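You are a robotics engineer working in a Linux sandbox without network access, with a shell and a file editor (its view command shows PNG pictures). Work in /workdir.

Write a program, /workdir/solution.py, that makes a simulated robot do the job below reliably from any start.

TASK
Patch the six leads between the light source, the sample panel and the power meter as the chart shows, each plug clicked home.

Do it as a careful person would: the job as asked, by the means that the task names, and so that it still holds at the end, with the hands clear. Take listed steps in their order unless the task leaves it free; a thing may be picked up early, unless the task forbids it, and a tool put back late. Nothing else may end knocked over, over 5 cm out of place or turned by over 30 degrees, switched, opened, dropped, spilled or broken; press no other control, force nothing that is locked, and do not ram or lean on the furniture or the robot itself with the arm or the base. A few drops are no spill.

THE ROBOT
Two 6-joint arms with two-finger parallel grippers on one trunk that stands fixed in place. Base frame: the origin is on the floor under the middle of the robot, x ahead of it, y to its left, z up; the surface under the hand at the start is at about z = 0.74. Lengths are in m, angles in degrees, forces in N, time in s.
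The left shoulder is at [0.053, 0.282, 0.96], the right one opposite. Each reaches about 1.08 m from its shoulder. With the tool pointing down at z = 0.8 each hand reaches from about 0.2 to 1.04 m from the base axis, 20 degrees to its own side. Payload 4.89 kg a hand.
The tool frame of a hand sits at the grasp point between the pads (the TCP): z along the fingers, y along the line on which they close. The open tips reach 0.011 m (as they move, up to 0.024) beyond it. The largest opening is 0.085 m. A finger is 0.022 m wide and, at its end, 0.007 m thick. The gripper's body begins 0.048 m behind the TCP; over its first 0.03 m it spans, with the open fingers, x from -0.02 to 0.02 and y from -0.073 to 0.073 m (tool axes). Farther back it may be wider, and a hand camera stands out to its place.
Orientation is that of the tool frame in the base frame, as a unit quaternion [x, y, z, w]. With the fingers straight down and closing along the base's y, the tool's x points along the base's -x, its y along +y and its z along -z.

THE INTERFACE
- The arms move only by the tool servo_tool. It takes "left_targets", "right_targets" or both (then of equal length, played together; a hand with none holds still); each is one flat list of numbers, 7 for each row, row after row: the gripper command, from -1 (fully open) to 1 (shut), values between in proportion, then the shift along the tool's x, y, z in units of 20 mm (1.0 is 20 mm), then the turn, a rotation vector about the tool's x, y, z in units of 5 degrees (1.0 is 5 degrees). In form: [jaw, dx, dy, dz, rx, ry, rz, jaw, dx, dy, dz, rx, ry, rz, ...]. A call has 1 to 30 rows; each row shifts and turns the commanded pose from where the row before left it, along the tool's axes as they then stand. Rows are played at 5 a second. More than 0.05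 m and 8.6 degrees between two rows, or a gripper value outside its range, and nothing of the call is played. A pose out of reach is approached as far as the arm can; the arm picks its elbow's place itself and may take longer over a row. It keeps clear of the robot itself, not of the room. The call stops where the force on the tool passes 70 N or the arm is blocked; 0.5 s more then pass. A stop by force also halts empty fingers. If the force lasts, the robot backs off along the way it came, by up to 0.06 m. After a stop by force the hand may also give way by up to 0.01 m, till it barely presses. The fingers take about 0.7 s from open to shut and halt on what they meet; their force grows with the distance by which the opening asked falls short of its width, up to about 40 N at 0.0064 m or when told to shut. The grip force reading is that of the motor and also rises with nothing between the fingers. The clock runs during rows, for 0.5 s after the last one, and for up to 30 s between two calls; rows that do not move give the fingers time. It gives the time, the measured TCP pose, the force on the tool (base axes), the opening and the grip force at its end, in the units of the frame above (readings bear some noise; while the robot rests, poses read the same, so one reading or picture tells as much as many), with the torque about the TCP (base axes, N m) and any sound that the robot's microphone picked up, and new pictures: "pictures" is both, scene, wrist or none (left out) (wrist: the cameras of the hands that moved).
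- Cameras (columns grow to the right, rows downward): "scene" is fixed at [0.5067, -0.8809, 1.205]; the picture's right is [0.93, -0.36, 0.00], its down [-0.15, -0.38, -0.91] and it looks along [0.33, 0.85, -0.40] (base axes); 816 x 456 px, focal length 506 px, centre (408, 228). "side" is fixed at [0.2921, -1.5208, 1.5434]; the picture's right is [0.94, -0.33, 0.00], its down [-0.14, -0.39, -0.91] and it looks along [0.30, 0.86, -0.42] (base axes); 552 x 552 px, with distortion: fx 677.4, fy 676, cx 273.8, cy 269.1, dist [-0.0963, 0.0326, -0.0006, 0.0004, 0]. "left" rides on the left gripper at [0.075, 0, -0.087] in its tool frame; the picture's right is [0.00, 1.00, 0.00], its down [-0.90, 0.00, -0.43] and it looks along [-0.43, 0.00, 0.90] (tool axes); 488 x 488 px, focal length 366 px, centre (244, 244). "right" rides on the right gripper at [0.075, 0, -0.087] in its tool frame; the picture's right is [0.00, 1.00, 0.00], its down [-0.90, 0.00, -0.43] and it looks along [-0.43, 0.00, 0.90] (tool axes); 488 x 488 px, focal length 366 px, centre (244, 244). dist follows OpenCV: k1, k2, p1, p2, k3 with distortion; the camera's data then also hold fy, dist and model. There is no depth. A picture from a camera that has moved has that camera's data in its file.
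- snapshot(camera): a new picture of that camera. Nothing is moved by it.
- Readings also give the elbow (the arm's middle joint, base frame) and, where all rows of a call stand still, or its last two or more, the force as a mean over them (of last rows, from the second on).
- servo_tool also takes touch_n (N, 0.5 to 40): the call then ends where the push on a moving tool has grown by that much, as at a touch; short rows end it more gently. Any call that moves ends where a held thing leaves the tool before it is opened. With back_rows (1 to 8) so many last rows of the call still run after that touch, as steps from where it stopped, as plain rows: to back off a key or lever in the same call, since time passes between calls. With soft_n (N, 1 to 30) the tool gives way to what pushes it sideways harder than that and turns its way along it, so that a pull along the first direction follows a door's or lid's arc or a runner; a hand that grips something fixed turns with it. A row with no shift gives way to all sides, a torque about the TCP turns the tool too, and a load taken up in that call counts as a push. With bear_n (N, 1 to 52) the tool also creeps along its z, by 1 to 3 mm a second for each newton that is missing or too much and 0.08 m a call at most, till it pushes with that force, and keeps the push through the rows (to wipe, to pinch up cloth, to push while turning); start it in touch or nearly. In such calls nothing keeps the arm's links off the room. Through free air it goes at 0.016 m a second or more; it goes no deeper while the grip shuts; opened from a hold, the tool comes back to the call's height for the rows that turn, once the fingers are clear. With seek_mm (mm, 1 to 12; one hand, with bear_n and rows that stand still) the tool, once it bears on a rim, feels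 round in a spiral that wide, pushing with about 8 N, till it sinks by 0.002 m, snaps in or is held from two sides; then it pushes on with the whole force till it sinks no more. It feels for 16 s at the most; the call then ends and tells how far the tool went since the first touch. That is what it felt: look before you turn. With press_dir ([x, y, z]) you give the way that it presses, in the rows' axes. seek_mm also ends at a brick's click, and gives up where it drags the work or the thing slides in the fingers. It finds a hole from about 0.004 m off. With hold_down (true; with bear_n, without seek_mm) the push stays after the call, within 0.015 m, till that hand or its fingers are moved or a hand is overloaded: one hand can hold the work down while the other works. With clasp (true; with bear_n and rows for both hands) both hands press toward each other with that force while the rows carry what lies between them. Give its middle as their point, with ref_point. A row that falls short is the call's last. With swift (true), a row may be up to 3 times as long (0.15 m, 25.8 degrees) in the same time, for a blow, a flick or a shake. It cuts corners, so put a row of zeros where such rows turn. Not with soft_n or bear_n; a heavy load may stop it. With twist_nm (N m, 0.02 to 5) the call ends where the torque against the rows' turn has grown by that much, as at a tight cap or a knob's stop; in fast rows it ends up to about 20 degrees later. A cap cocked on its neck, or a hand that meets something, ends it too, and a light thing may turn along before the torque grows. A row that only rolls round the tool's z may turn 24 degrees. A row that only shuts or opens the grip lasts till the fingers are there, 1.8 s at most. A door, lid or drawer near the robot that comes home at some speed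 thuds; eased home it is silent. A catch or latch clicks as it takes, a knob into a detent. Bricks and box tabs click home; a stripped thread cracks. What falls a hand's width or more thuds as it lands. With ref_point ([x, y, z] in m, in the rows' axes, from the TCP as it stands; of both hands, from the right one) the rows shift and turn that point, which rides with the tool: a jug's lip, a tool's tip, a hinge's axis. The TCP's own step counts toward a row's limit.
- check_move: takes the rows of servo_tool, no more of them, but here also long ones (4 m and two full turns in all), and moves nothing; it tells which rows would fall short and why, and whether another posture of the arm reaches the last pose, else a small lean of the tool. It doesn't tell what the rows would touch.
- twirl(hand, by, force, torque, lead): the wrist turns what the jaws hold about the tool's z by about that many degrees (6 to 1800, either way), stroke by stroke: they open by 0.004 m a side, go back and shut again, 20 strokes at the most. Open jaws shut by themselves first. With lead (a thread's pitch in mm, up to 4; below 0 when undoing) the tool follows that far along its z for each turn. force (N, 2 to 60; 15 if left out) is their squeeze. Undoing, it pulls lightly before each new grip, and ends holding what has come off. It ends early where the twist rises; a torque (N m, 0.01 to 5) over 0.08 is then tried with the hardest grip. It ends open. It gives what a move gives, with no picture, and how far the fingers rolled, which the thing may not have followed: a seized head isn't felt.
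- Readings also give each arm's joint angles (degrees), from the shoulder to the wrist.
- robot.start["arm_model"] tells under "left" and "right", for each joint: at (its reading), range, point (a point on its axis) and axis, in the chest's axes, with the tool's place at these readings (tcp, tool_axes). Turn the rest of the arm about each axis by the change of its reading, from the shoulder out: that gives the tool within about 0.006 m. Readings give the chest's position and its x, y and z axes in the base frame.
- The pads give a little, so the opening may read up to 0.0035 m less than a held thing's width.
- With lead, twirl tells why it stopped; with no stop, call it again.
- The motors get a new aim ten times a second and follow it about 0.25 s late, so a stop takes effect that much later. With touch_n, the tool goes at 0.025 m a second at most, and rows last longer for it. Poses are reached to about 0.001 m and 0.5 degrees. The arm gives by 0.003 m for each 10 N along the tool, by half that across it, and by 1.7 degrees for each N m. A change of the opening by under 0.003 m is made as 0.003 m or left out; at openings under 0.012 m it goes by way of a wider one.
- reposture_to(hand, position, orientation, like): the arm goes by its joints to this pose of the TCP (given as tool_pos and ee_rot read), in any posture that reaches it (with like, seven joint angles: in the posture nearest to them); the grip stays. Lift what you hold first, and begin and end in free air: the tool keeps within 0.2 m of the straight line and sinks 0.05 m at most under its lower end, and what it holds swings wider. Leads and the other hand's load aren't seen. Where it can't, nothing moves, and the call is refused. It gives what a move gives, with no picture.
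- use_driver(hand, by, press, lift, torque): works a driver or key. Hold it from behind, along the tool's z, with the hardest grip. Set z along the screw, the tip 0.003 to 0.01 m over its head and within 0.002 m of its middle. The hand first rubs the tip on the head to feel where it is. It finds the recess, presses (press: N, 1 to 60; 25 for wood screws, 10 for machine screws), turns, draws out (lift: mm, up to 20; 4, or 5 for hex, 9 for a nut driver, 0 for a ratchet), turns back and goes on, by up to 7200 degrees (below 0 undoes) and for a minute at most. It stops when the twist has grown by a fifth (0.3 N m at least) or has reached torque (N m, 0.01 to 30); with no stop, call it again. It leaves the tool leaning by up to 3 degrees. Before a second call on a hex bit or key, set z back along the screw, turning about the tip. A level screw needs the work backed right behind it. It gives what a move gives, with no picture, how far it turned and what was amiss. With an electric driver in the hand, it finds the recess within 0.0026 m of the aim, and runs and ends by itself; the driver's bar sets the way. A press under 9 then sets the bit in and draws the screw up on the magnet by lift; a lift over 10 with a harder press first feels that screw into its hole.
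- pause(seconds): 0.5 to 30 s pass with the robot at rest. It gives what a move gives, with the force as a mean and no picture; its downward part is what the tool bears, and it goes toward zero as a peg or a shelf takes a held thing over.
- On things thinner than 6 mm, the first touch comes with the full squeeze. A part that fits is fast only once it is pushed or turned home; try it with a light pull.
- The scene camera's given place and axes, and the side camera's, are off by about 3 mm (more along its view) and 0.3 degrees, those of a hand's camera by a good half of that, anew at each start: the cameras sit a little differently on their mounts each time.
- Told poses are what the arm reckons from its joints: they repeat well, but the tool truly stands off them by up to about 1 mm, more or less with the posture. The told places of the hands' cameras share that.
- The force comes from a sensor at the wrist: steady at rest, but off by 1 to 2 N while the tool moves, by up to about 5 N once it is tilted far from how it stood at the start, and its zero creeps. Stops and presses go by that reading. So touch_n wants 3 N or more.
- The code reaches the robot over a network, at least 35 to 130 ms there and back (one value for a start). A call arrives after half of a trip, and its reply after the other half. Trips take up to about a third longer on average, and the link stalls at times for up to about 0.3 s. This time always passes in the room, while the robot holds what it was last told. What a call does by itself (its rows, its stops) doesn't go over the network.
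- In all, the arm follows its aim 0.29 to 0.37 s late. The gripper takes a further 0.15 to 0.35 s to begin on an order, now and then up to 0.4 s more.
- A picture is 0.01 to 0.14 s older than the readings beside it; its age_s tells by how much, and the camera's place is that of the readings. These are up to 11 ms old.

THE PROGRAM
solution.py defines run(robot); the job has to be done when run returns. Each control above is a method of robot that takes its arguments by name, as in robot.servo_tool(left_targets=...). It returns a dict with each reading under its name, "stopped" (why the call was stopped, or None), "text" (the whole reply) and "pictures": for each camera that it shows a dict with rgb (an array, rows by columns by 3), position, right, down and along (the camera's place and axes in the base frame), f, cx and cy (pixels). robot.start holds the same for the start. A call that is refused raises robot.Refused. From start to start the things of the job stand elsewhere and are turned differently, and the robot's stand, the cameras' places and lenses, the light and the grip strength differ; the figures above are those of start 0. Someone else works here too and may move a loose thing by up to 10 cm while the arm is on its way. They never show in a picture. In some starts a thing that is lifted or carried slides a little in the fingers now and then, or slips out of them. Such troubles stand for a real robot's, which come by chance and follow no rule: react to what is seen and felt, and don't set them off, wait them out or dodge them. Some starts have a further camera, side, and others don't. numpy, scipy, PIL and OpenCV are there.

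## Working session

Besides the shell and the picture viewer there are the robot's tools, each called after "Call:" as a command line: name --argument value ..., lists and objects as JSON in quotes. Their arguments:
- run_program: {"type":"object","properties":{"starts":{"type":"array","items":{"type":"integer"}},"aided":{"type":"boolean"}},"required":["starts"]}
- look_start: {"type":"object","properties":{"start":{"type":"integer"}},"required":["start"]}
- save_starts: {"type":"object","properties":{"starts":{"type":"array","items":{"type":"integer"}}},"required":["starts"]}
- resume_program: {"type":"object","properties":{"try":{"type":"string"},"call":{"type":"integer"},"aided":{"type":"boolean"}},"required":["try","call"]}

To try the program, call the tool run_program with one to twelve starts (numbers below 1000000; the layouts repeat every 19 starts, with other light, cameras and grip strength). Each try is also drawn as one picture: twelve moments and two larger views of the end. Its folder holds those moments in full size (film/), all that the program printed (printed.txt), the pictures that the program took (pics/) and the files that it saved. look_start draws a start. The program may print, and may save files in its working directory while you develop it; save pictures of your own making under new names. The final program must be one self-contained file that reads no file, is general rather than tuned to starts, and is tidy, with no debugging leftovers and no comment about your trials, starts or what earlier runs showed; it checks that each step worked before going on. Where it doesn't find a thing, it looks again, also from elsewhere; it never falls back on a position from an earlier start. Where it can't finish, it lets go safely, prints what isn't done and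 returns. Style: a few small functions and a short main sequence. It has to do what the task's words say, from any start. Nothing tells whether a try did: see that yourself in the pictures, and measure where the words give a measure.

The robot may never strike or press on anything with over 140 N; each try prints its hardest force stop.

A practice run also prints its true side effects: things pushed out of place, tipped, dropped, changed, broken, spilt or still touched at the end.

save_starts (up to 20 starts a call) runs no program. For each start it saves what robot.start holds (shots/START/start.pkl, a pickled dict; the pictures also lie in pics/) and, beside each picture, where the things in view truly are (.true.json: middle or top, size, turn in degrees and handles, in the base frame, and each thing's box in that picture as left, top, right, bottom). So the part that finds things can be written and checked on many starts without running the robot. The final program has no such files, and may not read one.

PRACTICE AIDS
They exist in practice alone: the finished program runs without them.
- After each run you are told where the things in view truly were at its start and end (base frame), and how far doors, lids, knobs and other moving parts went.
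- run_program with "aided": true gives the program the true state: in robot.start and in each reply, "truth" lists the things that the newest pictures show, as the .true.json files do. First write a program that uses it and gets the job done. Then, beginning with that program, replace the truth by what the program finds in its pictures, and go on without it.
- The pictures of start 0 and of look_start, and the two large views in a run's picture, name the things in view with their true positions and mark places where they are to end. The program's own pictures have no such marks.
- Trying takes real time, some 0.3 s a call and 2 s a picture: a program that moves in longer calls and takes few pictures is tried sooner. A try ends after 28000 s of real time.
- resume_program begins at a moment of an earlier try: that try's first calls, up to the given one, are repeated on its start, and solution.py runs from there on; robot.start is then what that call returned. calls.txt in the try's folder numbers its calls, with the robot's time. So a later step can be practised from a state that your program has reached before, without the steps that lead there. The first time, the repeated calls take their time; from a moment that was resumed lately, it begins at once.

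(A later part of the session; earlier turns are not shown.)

```bash
cd /workdir; ls; ls dev; wc -l solution.py dev/p*.py; cat dev/build.sh dev/final.sh
```

```text
dev
pics
runs
shots
solution.py
start0
a.png
b.png
build.sh
dbg_pull.py
dbg_tail.py
devlog.py
feeds.py
final.sh
g.py
js.sh
jx.py
jx.sh
lg.sh
lib0.py
m0.png
m1.png
m2.png
m3.png
m4.png
mo.py
mont.py
off.py
p1_core.py
p2_plugs.py
p3_job.py
pic.py
pics.py
sheet.py
sheet2.py
sheet3.py
sheet4.py
sm.py
sn.py
sub.py
sweeps.py
t1.py
t10.py
t11.py
t12.py
t13.py
t14.py
t15.py
t16.py
t17.py
t18.py
t19.py
t2.py
t20.py
t21.py
t22.py
t23.py
t24.py
t3.py
t4.py
t5.py
t6.py
t7.py
t8.py
t9.py
tr.py
truth.py
v1
v2
v3
v4
v5
v6
v7
v8
v9
  1120 solution.py
   315 dev/p1_core.py
   248 dev/p2_plugs.py
   583 dev/p3_job.py
    17 dev/pic.py
     8 dev/pics.py
  2291 total
cd /workdir && cat dev/p1_core.py dev/p2_plugs.py dev/p3_job.py dev/devlog.py > solution.py && python3 -c "compile(open('solution.py').read(),'s','exec')"
cd /workdir && cat dev/p1_core.py dev/p2_plugs.py dev/p3_job.py | grep -v '#DEV$' > solution.py && python3 -c "compile(open('solution.py').read(),'s','exec')"
```

```bash
cd /workdir; cat dev/p1_core.py
```

```text
"""Patch six fibre leads between the light source, the sample panel and the power meter as the chart shows.

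The hand cameras find the sockets and read the chart. Then, step by step, the bench is looked over and one plug is
freed, handed on or plugged in, until every port has clicked. At the end all seated plugs are checked by sight.
"""
from contextlib import suppress
from dataclasses import dataclass, replace

import cv2
import numpy as np
from scipy.ndimage import map_coordinates
from scipy.optimize import least_squares, minimize
from scipy.spatial.transform import Rotation

PORT_NAMES = ["A", "B", "C", "1 IN", "1 OUT", "2 IN", "2 OUT", "3 IN", "3 OUT", "X", "Y", "Z"]
HUES = {"red": (2, 10), "orange": (23, 11), "yellow": (53, 15),
        "green": (108, 30), "blue": (221, 20), "purple": (279, 25)}  # middle and half width, degrees
UP = np.array([0.0, 0.0, 1.0])

# Sizes of the equipment (m). Places along a plug count from its middle toward its tip.
BENCH, BENCH_DEPTH, BOX_HEIGHT = 0.74, 0.27, 0.112
PORT_HEIGHT, PORT_PITCH, PLATE = 0.046, 0.044, (0.030, 0.018)
PLUG_TIP, PLUG_WIDTH, PLUG_HEIGHT = 0.031, 0.014, 0.011

# The gripper (m, degrees).
FINGERTIP, FINGER_HALF, FINGER_THICK = 0.0237, 0.011, 0.007
FINGER_MARK = np.array([0.0064, 0.0, 0.0169])  # the middle of the open fingers' outline, in tool axes
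WIDE, STRADDLE = 0.085, 0.019
LEAN, HOVER, CARRY, STEP = 10.0, 0.07, 0.11, 0.048
# Its outline astride a plug: height over the fingertips, half depth and half width; then its wrist and camera.
OUTLINE = np.array([(0.0, 0.011, 0.017), (0.042, 0.013, 0.036), (0.055, 0.02, 0.047),
                    (0.095, 0.02, 0.069), (0.107, 0.02, 0.069)])
GRIPPER = np.array([(x, y, FINGERTIP - height) for height in np.arange(0.0, 0.107, 0.005)
                    for deep, wide in [[np.interp(height, OUTLINE[:, 0], size) for size in OUTLINE.T[1:]]]
                    for x in np.linspace(-deep, deep, 3) for y in np.linspace(-wide, wide, 9)]
                   + [(x, y, FINGERTIP - height)
                      for x, height in ((-0.037, 0.093), (0.037, 0.093), (-0.056, 0.108), (0.1, 0.108))
                      for y in (-0.025, 0.025)])

SNAG = 9.0  # N: a cable that pulls this hard is caught somewhere
MOST_TRIES, MOST_STEPS = 45, 130  # for each lead; in all


class Stuck(Exception):
    """The job cannot be carried on."""


class Interrupted(Exception):
    """A move was refused, or stopped where nothing should have been in its way."""

    def __init__(self, hand, reason):
        super().__init__(reason)
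        self.hand = hand


def heading(yaw):
    return np.array([np.cos(np.radians(yaw)), np.sin(np.radians(yaw)), 0.0])


def wrap(angle):
    return (angle + 180.0) % 360.0 - 180.0


def frame(yaw, lean, roll=0.0):
    """Tool axes with the fingers down, leaning toward the heading yaw and rolled about that heading."""
    return Rotation.from_euler("ZXY", [yaw, roll, -lean], degrees=True).as_matrix() * [-1, 1, -1]


# ---------------------------------------------------------------- moving

class Hand:
    def __init__(self, robot, name):
        self.robot, self.name = robot, name
        self.side = 1 if name == "left" else -1
        self.home = np.array([0.58, 0.50 * self.side - 0.08, 1.03])
        self.jaw, self.heard, self.other = -1.0, "", None
        self.read(robot.start)
        self.camera = (robot.start["pictures"][name]["position"] - self.position) @ self.axes  # in tool axes

    def read(self, reply):
        self.reply = reply
        self.position = np.array(reply[self.name + "_tool_pos"], float)
        self.axes = Rotation.from_quat(reply[self.name + "_ee_rot"]).as_matrix()
        self.force = np.array(reply[self.name + "_ft_force"], float)
        self.gap = reply[self.name + "_finger_gap"]

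    @property
    def angles(self):
        yaw, roll, back = Rotation.from_matrix(self.axes * [-1, 1, -1]).as_euler("ZXY", degrees=True)
        return np.array([yaw, -back, roll])

    @property
    def shut(self):
        return self.jaw > 0.99

    @property
    def holds(self):
        return self.shut and self.gap > 0.0003

    @property
    def parked(self):
        return np.linalg.norm(self.position - self.home) < 0.02

    def set_gap(self, gap):
        """The opening that the next rows ask for."""
        self.jaw = 1.0 - 2.0 * min(gap, WIDE) / WIDE

    def play(self, rows, picture=False, **options):
        """Play rows of (shift, turn). Only a call that feels its way may stop early."""
        for first in range(0, len(rows), 30):
            flat = [float(v) for row in rows[first:first + 30] for v in (self.jaw, *row)]
            shown = "wrist" if picture and first + 30 >= len(rows) else "none"
            try:
                self.read(self.robot.servo_tool(**{self.name + "_targets": flat}, pictures=shown, **options))
            except self.robot.Refused as refusal:
                raise Interrupted(self, refusal) from refusal
            LOG(self, len(rows), options)  #DEV
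            self.heard += str(self.reply.get("heard", ""))
            if self.reply["stopped"] and options:
                return
            if self.reply["stopped"]:
                raise Interrupted(self, self.reply["stopped"])

    def rows(self, path, step=STEP):
        """Rows along straight lines through poses given as (position, (yaw, lean[, roll]))."""
        rows, here = [], np.r_[self.position, self.angles]
        for position, angles in path:
            there = np.r_[position, angles, 0.0][:6]
            change = there - here
            count = int(max(np.linalg.norm(change[:3]) / step, np.abs(change[3:]).sum() / 8.4)) + 1
            for k in range(count):
                before, after = (frame(*(here + change * i / count)[3:]) for i in (k, k + 1))
                turn = Rotation.from_matrix(before.T @ after).as_rotvec(degrees=True)
                rows.append([*(change[:3] / count @ before / 0.02), *(turn / 5.0)])
            here = there
        return rows

    def move(self, *path, step=STEP, **options):
        self.play(self.rows(path, step), **options)

    def shift(self, by, **options):
        self.move((self.position + by, self.angles), **options)

    def ease(self, *path):
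        """Move among the cables: go on after a passing tug, but give up at a taut cable or a lost plug."""
        slack, held = self.force, self.holds
        for pose in path:
            for _ in range(6):
                self.move(pose, step=0.035, touch_n=SNAG)
                amiss = held and not self.holds or np.linalg.norm(self.force - slack) > SNAG
                if amiss or not self.reply["stopped"]:
                    break
            if amiss or self.reply["stopped"]:
                raise Interrupted(self, self.reply["stopped"] or "the cable is taut or the plug is lost")

    def grip(self, gap):
        self.set_gap(gap)
        self.play([[0.0] * 6])

    def look(self, *path):
        """Move, come to rest and take a picture with the hand's camera."""
        self.play(self.rows(path) + [[0.0] * 6] * 2, picture=True)
        pictures = self.reply.get("pictures") or self.robot.snapshot(camera=self.name)["pictures"]
        return View(pictures[self.name], self.position + self.axes @ self.camera)

    def reaches(self, position, angles, spare=0.0):
        """Whether the arm gets there with its elbow still bent and its wrist within range."""
        along = frame(*angles)[:, 2]
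        wrist = position - 0.242 * along - [0.06, 0.42 * self.side, 0.96]
        radius = np.sqrt(max(wrist[0] ** 2 + wrist[1] ** 2 - 0.134 ** 2, 1e-4))
        bearing = np.degrees(np.arctan2(wrist[1], wrist[0]) + self.side * np.arctan2(0.134, radius))
        link = np.cross(along, heading(bearing + 90.0))
        link *= 0.1 / np.linalg.norm(link)
        stretch = np.hypot(radius - link @ heading(bearing), wrist[2] - link[2])
        return stretch < 0.80 - spare and max(abs(angles[0] - bearing) - 10.0, abs(angles[0])) < 153.0 - 500.0 * spare

    def park(self, **options):
        if not self.parked:
            raised = np.r_[self.position[:2], max(self.position[2], 0.90)]
            self.move((raised, self.angles), (self.home, (0.0, 0.0)), **options)

    def alone(self):
        """This hand, once the other is out of its way."""
        self.other.park()
        return self


# ---------------------------------------------------------------- seeing

class View:
    """A hand camera's picture, balanced so that grey things are grey, and its geometry."""

    def __init__(self, picture, eye):
        self.eye, self.axes = eye, np.array([picture[key] for key in ("right", "down", "along")], float)
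        self.focal, self.middle = picture["f"], np.array([picture["cx"], picture["cy"]]) - 0.5
        rgb = cv2.GaussianBlur(np.asarray(picture["rgb"], np.float32), (0, 0), 0.6)
        grey = (rgb.min(2) > 0.75 * rgb.max(2)) & (rgb.min(2) > 0.8 * np.median(rgb))
        self.rgb = rgb / np.median(rgb[grey] if grey.any() else rgb, axis=0)

    def pixels(self, points):
        seen = (points - self.eye) @ self.axes.T
        return seen[..., :2] / np.maximum(seen[..., 2:], 1e-3) * self.focal + self.middle

    def share(self, layer, points):
        """The mean of a layer of the picture where these points appear."""
        return map_coordinates(layer, self.pixels(points).T[::-1], order=1).mean()

    def rays(self, pixels):
        return (pixels - self.middle) / self.focal @ self.axes[:2] + self.axes[2]

    def meet(self, pixels, point, normal):
        """Where the rays of these pixels meet a plane."""
        rays = self.rays(pixels)
        return self.eye + rays * ((point - self.eye) @ normal / (rays @ normal))[..., None]


def vividness(rgb):
    """How much (0 to 1) each pixel shows a colour rather than grey."""
    _, saturation, value = cv2.split(cv2.cvtColor(rgb, cv2.COLOR_RGB2HSV))
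    return np.clip((saturation - 0.17) / 0.15, 0, 1) * np.clip((saturation * value - 0.08) / 0.08, 0, 1)


def colour_maps(rgb):
    """How much (0 to 1) each pixel shows each lead's colour."""
    hue, vivid = cv2.cvtColor(rgb, cv2.COLOR_RGB2HSV)[..., 0], vividness(rgb)
    return {name: vivid * (np.abs(wrap(hue - middle)) < width) for name, (middle, width) in HUES.items()}


def falling_edge(profile):
    """Where a run of brightness values drops most steeply."""
    drop = np.maximum(-np.diff(profile), 1e-6)
    peak = int(np.argmax(np.convolve(drop, np.ones(3), "same")))
    near = np.arange(max(peak - 2, 0), min(peak + 3, len(drop)))
    return near @ drop[near] / drop[near].sum() + 0.5


def calibrate(hand, views):
    """Correct the told place of the hand's camera by where its last views show the wide open fingers."""
    grey, view = np.max([view.rgb.mean(2) for view in views], axis=0).clip(0, 0.85), views[-1]
    tips, insides = [], []
    for image in (grey, grey[:, ::-1]):
        column = int(140 - falling_edge(image[330:352, 140:95:-1].mean(0)))
        tips.append(280 + falling_edge(image[280:318, column - 18:column - 10].mean(1)))
        insides.append(140 - falling_edge(image[int(tips[-1]) + 38:int(tips[-1]) + 47, 140:95:-1].mean(0)))
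    left, right = insides[0], grey.shape[1] - 1 - insides[1]
    depth = WIDE * view.focal / (right - left)
    slopes = (np.array([(left + right) / 2, np.mean(tips)]) - view.middle) / view.focal
    seen = np.r_[slopes * [depth, depth - 0.009], depth]
    shift = view.axes @ (hand.position + hand.axes @ FINGER_MARK - view.eye) - seen
    LOGV("fingers", np.round(tips, 1), round(left, 1), round(right, 1), (hand.camera + shift @ view.axes @ hand.axes) * 1000)  #DEV
    if abs(tips[0] - tips[1]) < 2.5 and np.abs(shift).max() < 0.010:
        hand.camera = hand.camera + shift @ view.axes @ hand.axes
        for view in views:
            view.eye = view.eye + shift @ view.axes


def find_plates(view):
    """Pixels and rough places of the dark plates that surround the sockets."""
    grey = view.rgb.mean(2)
    dark = grey < 0.6 * cv2.morphologyEx(grey, cv2.MORPH_CLOSE, np.ones((45, 45)))
    dark = cv2.morphologyEx(dark.astype(np.uint8), cv2.MORPH_CLOSE, np.ones((2, 2)))
    found = []
    for outline in cv2.findContours(dark, cv2.RETR_LIST, cv2.CHAIN_APPROX_NONE)[0]:
        area, moments = -cv2.contourArea(outline, True), cv2.moments(outline)
        if area < 150 or area < 0.85 * cv2.contourArea(cv2.convexHull(outline)):
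            continue
        pixel = np.array([moments["m10"], moments["m01"]]) / moments["m00"] - 1.0
        if view.rays(pixel)[2] > -0.15 or outline.min() < 2 or outline.max() > grey.shape[0] - 3:
            continue
        place = view.meet(pixel, UP * (BENCH + PORT_HEIGHT), UP)
        size = np.ptp(view.meet(outline[:, 0].astype(float), place, heading(0.0)), axis=0)[1:]
        if np.all(np.abs(size / PLATE - 1) < (0.2, 0.25)):
            found.append((pixel, place))
    return found


def find_sockets(view):
    """Places of the sockets that a view shows in runs of three; their spacing gives the distance."""
    def places(pose):
        return pose[:3] + np.outer([1, 0, -1], PORT_PITCH * heading(pose[3] + 90.0))

    plates, found = sorted(find_plates(view), key=lambda plate: -plate[1][1]), []
    for run in zip(plates, plates[1:], plates[2:]):
        pixels, rough = (np.array(values) for values in zip(*run))
        fit = least_squares(lambda pose: (view.pixels(places(pose)) - pixels).ravel(), np.r_[rough[1], 0.0],
                            x_scale=[0.001, 0.001, 0.001, 1.0])
        if np.abs(fit.fun).max() < 1.0 and np.linalg.norm(fit.x[:3] - rough[1]) < 0.02:
            found += list(places(fit.x))
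    return found


def read_chart(view):
    """The colours of the lines that end at the chart's twelve port marks, from A to Z, or None."""
    value = view.rgb.max(2)
    mark = value < 0.5 * cv2.morphologyEx(value, cv2.MORPH_CLOSE, np.ones((15, 15)))
    beyond = np.any([np.roll(mark, -rows, axis=0) for rows in (2, 3, 4)], axis=0)  # the picture is upside down
    ends, names = [], []
    for name, colour in colour_maps(view.rgb).items():
        line = cv2.morphologyEx((colour > 0.7).astype(np.uint8), cv2.MORPH_OPEN, np.ones((7, 1)))
        tips = cv2.dilate(line & beyond, np.ones((5, 5)))
        middles = cv2.connectedComponentsWithStats(tips)[3][1:]
        ends += list(middles)
        names += [name] * len(middles)
    ends = np.reshape(ends, (-1, 2))
    for first in ends:
        for last in ends[ends[:, 0] < first[0] - 120]:
            slope = (last[1] - first[1]) / (last[0] - first[0])
            off = np.abs(ends[:, 1] - first[1] - slope * (ends[:, 0] - first[0]))
            row = np.flatnonzero((off < 3.5) & (ends[:, 0] <= first[0]) & (ends[:, 0] >= last[0]))
            row = row[np.argsort(-ends[row, 0])]
            colours = [names[i] for i in row]
            if sorted(colours) == sorted(2 * list(HUES)) and set(np.argsort(np.diff(ends[row, 0]))[:2]) == {2, 8}:
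                return colours
    return None
```

```bash
cd /workdir; cat dev/p2_plugs.py
```

```text
@dataclass
class Plug:
    """A lying plug (or a stretch of its lead): its middle and the heading of its tip."""
    colour: str
    place: np.ndarray
    yaw: float
    score: float = 0.0

    def points(self, along, across):
        """A grid of points on the level of its axis, given in mm from its middle."""
        along, across = (grid.reshape(-1, 1) / 1000 for grid in np.meshgrid(along, across))
        return self.place + along * heading(self.yaw) + across * heading(self.yaw + 90.0)

    def moved(self, along):
        return replace(self, place=self.place + along * heading(self.yaw))

    def distance(self, other):
        return np.linalg.norm(self.place - other.place)


def skin(*parts):
    """Patches on a plug's sides and top: place (along, across, above), size with the facing (across, above), and kind.

    Each part is given by its two ends and its half widths there (mm), whether it is square, and whether it is coloured.
    """
    patches, turn = [], np.radians(np.arange(-45.0, 226.0, 22.5))
    for ends, halves, square, coloured in parts:
        shape = np.c_[np.cos(turn), np.sin(turn)]
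        shape = np.clip(1.42 * shape, -1, 1) * [1.0, PLUG_HEIGHT / PLUG_WIDTH] if square else shape
        for along in np.arange(ends[0] + 1, ends[1], 2):
            outline = shape * np.interp(along, ends, halves)
            patches += [(along, *middle, side[1], -side[0], coloured)
                        for middle, side in zip((outline[1:] + outline[:-1]) / 2, np.diff(outline, axis=0))]
    return np.array(patches)


SKIN = skin(((-41, -31), (1.3, 1.3), False, True), ((-31, -11), (2.0, 4.3), False, False),  # cable and boot
            ((-10, 18), (7.0, 7.0), True, True), ((19, 31), (5.6, 5.6), True, False))  # housing and nose


class BenchMap:
    """A part of the bench as if seen from straight above, in cells of 1 mm."""

    def __init__(self, view, low, high):
        self.view, self.corner = view, np.r_[low, BENCH + PLUG_HEIGHT / 2]
        x, y = np.meshgrid(*(np.arange(a, b, 0.001) for a, b in zip(low, high)), indexing="ij")
        pixels = view.pixels(np.dstack([x, y, np.full_like(x, self.corner[2])])).astype(np.float32)
        rgb = cv2.remap(view.rgb, pixels, None, cv2.INTER_LINEAR, borderValue=(0.8, 0.8, 0.8))
        self.colours = {name: cv2.GaussianBlur(layer, (0, 0), 1.0) for name, layer in colour_maps(rgb).items()}
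        self.vivid = cv2.GaussianBlur(vividness(rgb), (0, 0), 1.0)
        ground = cv2.morphologyEx(rgb.min(2), cv2.MORPH_CLOSE, np.ones((35, 35)))
        dark = np.clip((0.64 - rgb.max(2) / np.maximum(ground, 0.3)) / 0.18, 0, 1)
        self.dark = cv2.GaussianBlur(dark, (0, 0), 0.8) * (1 - self.vivid)

    def values(self, layer, points):
        """The layer where these points appear in it."""
        eye = self.view.eye
        flat = eye + (points - eye) * ((self.corner[2] - eye[2]) / (points[:, 2:] - eye[2]))
        return map_coordinates(layer, (flat - self.corner)[:, :2].T * 1000, order=1)

    def match(self, plug):
        """How well (-1 to 1) the map shows a plug at this pose; what other leads hide counts neither for nor against."""
        axes = np.array([heading(plug.yaw), heading(plug.yaw + 90.0), UP])
        points, facing = plug.place + SKIN[:, :3] @ axes / 1000, SKIN[:, 3:5] @ axes[1:] @ (self.view.eye - plug.place)
        own, dark, vivid = (self.values(layer, points) for layer in (self.colours[plug.colour], self.dark, self.vivid))
        fitting = np.where(SKIN[:, 5], own + vivid, 2 * dark + vivid - 0.5 * own) - 1
        spilling = self.values(self.colours[plug.colour], plug.points(np.arange(-8, 17, 4), [-12, 12])).mean()
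        return np.average(fitting, weights=np.maximum(facing, 1e-9)) - 0.3 * spilling

    def fit(self, colour, cell):
        """The best pose for a plug whose housing lies at this cell."""
        def plug_at(pose):
            return Plug(colour, self.corner + np.r_[pose[:2], 0] / 1000, wrap(3 * pose[2])).moved(-0.004)

        def misfit(pose):
            return -self.match(plug_at(pose))

        rough = min((np.r_[cell, yaw / 3] for yaw in range(0, 360, 10)), key=misfit)
        best = min((minimize(misfit, pose, method="Nelder-Mead",
                             options={"initial_simplex": pose + 3 * np.eye(4, 3), "xatol": 0.15, "fatol": 0.002})
                    for pose in (rough, rough + [0, 0, 60])), key=lambda result: result.fun)
        return replace(plug_at(best.x), score=-best.fun)

    def plugs(self, colour):
        """The plugs of one colour that are wholly in view, the clearest first."""
        solid, found = cv2.GaussianBlur(self.colours[colour], (0, 0), 6.0), []
        for _ in range(6):
            if solid.max() < 0.40:
                break
            cell = np.unravel_index(np.argmax(solid), solid.shape)
            plug = self.fit(colour, cell)
            cv2.circle(solid, (int(cell[1]), int(cell[0])), 13, 0.0, -1)
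            ends = self.view.pixels(plug.points([-28, 28], [0])) - self.view.middle
            if plug.score > 0.3 and np.abs(ends).max() < self.view.middle[0]:
                found.append(plug)
        found.sort(key=lambda plug: -plug.score)
        return [plug for k, plug in enumerate(found) if all(plug.distance(better) > 0.013 for better in found[:k])]

    def strangers(self, plug, along, across, above=0.004):
        """The share that other leads cover of a patch on or beside the plug (a span and offsets in mm)."""
        points = plug.points(np.arange(*along), across) + above * UP
        return np.mean(self.values(self.vivid, points) - self.values(self.colours[plug.colour], points))

    def crossed(self, plug):
        """Whether its own or another cable lies over the plug's housing, or another over its boot and along its side."""
        along = np.arange(-70, 50)
        own = np.array([self.values(self.colours[plug.colour], plug.points(along, [across]) + 0.005 * UP)
                        for across in (-12, 12)])
        beside = max(self.strangers(plug, (-11, 12), side * np.array([7, 8.5, 10]), 0.002) for side in (-1, 1))
        return (own.max(1).min() > 0.6 and -16 < along[own.argmax(1)].mean() < 18
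                or self.strangers(plug, (-9, 18), [-4, -2, 0, 2, 4], PLUG_HEIGHT / 2) > 0.04
                or beside > 0.45 and self.strangers(plug, (-40, -11), [-2, 0, 2]) > 0.03)

    def cable(self, plug):
        """Stretches of the plug's cable, with their distance ahead of its middle."""
        here = plug.moved(-0.031)
        for step in range(1, 30):
            ways = [replace(here, yaw=here.yaw + turn).moved(-0.005) for turn in (0, -8, 8, -16, 16, -27, 27, -40, 40)]
            seen = [self.values(self.colours[plug.colour], way.points([-9, -6, -3, 0, 3], [0])).mean() for way in ways]
            if max(seen) < 0.15:
                return
            here = ways[int(np.argmax(seen - 0.015 * np.arange(len(ways))))]
            if step % 3 == 0:
                yield -0.031 - 0.005 * step, here

    def stretches(self, colour):
        """Stretches of a lead's cable from all over the map."""
        def shown(part):
            return self.values(self.colours[colour], part.points(np.arange(-12, 13, 3), [0])).mean()

        line = self.colours[colour].copy()
        while line.max() > 0.45:
            cell = np.unravel_index(np.argmax(line), line.shape)
            cv2.circle(line, (int(cell[1]), int(cell[0])), 15, 0.0, -1)
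            part = max((Plug(colour, self.corner + np.r_[cell, 0] / 1000, yaw) for yaw in range(-90, 90, 10)), key=shown)
            if shown(part) > 0.4:
                yield part

    def pinch(self, part, along, cost, gap=STRADDLE, most_roll=9):
        """An upright grasp on a part of a lead; other cables on and beside the part add to its cost."""
        beside = self.values(self.vivid, part.points(np.arange(-11, 12), [-13, -10, -7, 7, 10, 13]) + 0.004 * UP).mean()
        cost += 2 * self.strangers(part, (-11, 12), [-3, 0, 3]) + beside
        return Grasp(part, along, wrap(2 * part.yaw) / 2, gap, 0.0, most_roll, cost=cost)

    def grasps(self, plug):
        """The ways to take hold of a plug: by its housing to carry it, else by its boot, nose or cable to slide it."""
        return [replace(by_housing(plug), cost=2.5 * self.crossed(plug)),
                self.pinch(plug.moved(-0.024), -0.024, 0.5, 0.014, 27),
                self.pinch(plug.moved(0.031), 0.031, 0.6, 0.017, 18),
                *(self.pinch(part, along, 2.1 - along) for along, part in self.cable(plug))]


@dataclass
class Grasp:
    """The fingers astride a part of a lying lead that is this far (along) ahead of its plug's middle."""
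    part: Plug
    along: float
    yaw: float
    gap: float
    lean: float
    most_roll: int = 0
    roll: float = 0.0
    cost: float = 0.0

    @property
    def on_cable(self):
        return self.along < -0.03

    def pose(self, height):
        """The tool's pose with the fingers' lowest corner this high over the bench."""
        axes, down = frame(self.yaw, self.lean, self.roll), frame(self.yaw, 0.0, self.roll)[:, 2]
        corner = np.abs(axes[2, :2]) @ [FINGER_HALF, self.gap / 2 + FINGER_THICK]
        tips = self.part.place + down / down[2] * (BENCH + height + corner - self.part.place[2])
        tips[:2] += 0.002 * down[:2]  # rolled, the lower finger is to meet the part first
        return tips - FINGERTIP * axes[:, 2], (self.yaw, self.lean, self.roll)

    def carried(self, plug, spot):
        """The same grasp once the plug has been taken to another spot."""
        turn = Rotation.from_euler("z", wrap(spot.yaw - plug.yaw), degrees=True)
        return replace(self, part=replace(self.part, place=spot.place + turn.apply(self.part.place - plug.place)),
                       yaw=self.yaw + wrap(spot.yaw - plug.yaw))


def by_housing(plug):
    return Grasp(plug, 0.0, plug.yaw, STRADDLE, LEAN)


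def by_front(plug):
    """A grasp on the front of the housing, which leaves its rear to the other hand."""
    return Grasp(plug.moved(0.02), 0.02, plug.yaw, STRADDLE, 0.0)


@dataclass
class Hold:
    """How a plug sits in the fingers: its middle in tool axes, and the lean of the tool that makes it level."""
    middle: np.ndarray
    lean: float

    @classmethod
    def at(cls, plug, position, angles):
        """The hold that fingers at this pose get on a lying plug."""
        return cls((plug.place - position) @ frame(*angles) * [1, 0, 1], angles[1])

    def point(self, along, across=0.0, above=0.0):
        return self.middle + np.array([along, across, above]) @ frame(0.0, self.lean)

    def pose(self, tip, yaw):
        """The tool's pose that puts the plug's tip there, level and pointing along yaw."""
        return tip - frame(yaw, self.lean) @ self.point(PLUG_TIP), (yaw, self.lean)

    def fit_to_insert(self):
        ahead = (frame(0.0, self.lean) @ (self.middle - [0.0, 0.0, FINGERTIP]))[0]
        return -0.004 < ahead < 0.012 and 4.0 < self.lean < 28.0


def measure_hold(hand, view, colour, expected):
    """The hold as the picture shows it; None if the plug is gone or back to front, or another cable hangs on its nose."""
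    def pixel(hold, *mark):
        return view.pixels(hand.position + hand.axes @ hold.point(*mark))

    def housing_rows(hold):
        return np.array([pixel(hold, -0.0105, 0.0, 0.0051)[1], pixel(hold, 0.018, 0.0, 0.0052)[1]])

    def hold_at(change):
        return Hold(expected.point(0.0015 * change[0], 0.0, 0.001 * change[1]), expected.lean + 4.0 * change[2])

    def shown(layer, alongs, acrosses):
        marks = np.array([hold.point(along / 1000, across / 1000, 0.004) for along in alongs for across in acrosses])
        return view.share(layer, hand.position + marks @ hand.axes.T)

    column = int(round(pixel(expected, 0.0)[0]))
    strip = view.rgb[:, column - 2:column + 3].mean(1, keepdims=True)
    coloured, light = colour_maps(strip)[colour][:, 0] > 0.5, (2 * strip.max(2) - strip.min(2))[:, 0]
    runs = np.flatnonzero(np.diff(np.r_[0, coloured | (light > 0.75), 0])).reshape(-1, 2)
    housings = [run for run in runs
                if 235 < run[0] < 340 and 35 < run[1] - run[0] < 95 and coloured[slice(*run)].mean() > 0.25]
    if not housings:
        LOGV("no hold", runs.tolist())  #DEV
        return None
    rows = [row - 5 + falling_edge(sign * light[row - 5:row + 5]) for row, sign in zip(housings[0], (-1, 1))]
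    fit = least_squares(lambda change: np.r_[housing_rows(hold_at(change)) - rows, change], np.zeros(3))
    hold, maps = hold_at(fit.x), colour_maps(view.rgb)
    foreign = shown(sum(maps.values()) - maps[colour], range(20, 28), (-3, 0, 3))
    blunt = min(shown(1.0 * (view.rgb.max(2) < 0.5), range(-22, -18), [across]) for across in (-4.6, 4.6))
    LOGV("hold", colour, np.round(rows, 1), fit.x * [1.5, 1, 4], fit.fun[:2], f"foreign {foreign:.3f} blunt {blunt:.2f}")  #DEV
    return hold if foreign < 0.12 and blunt < 0.7 else None
```

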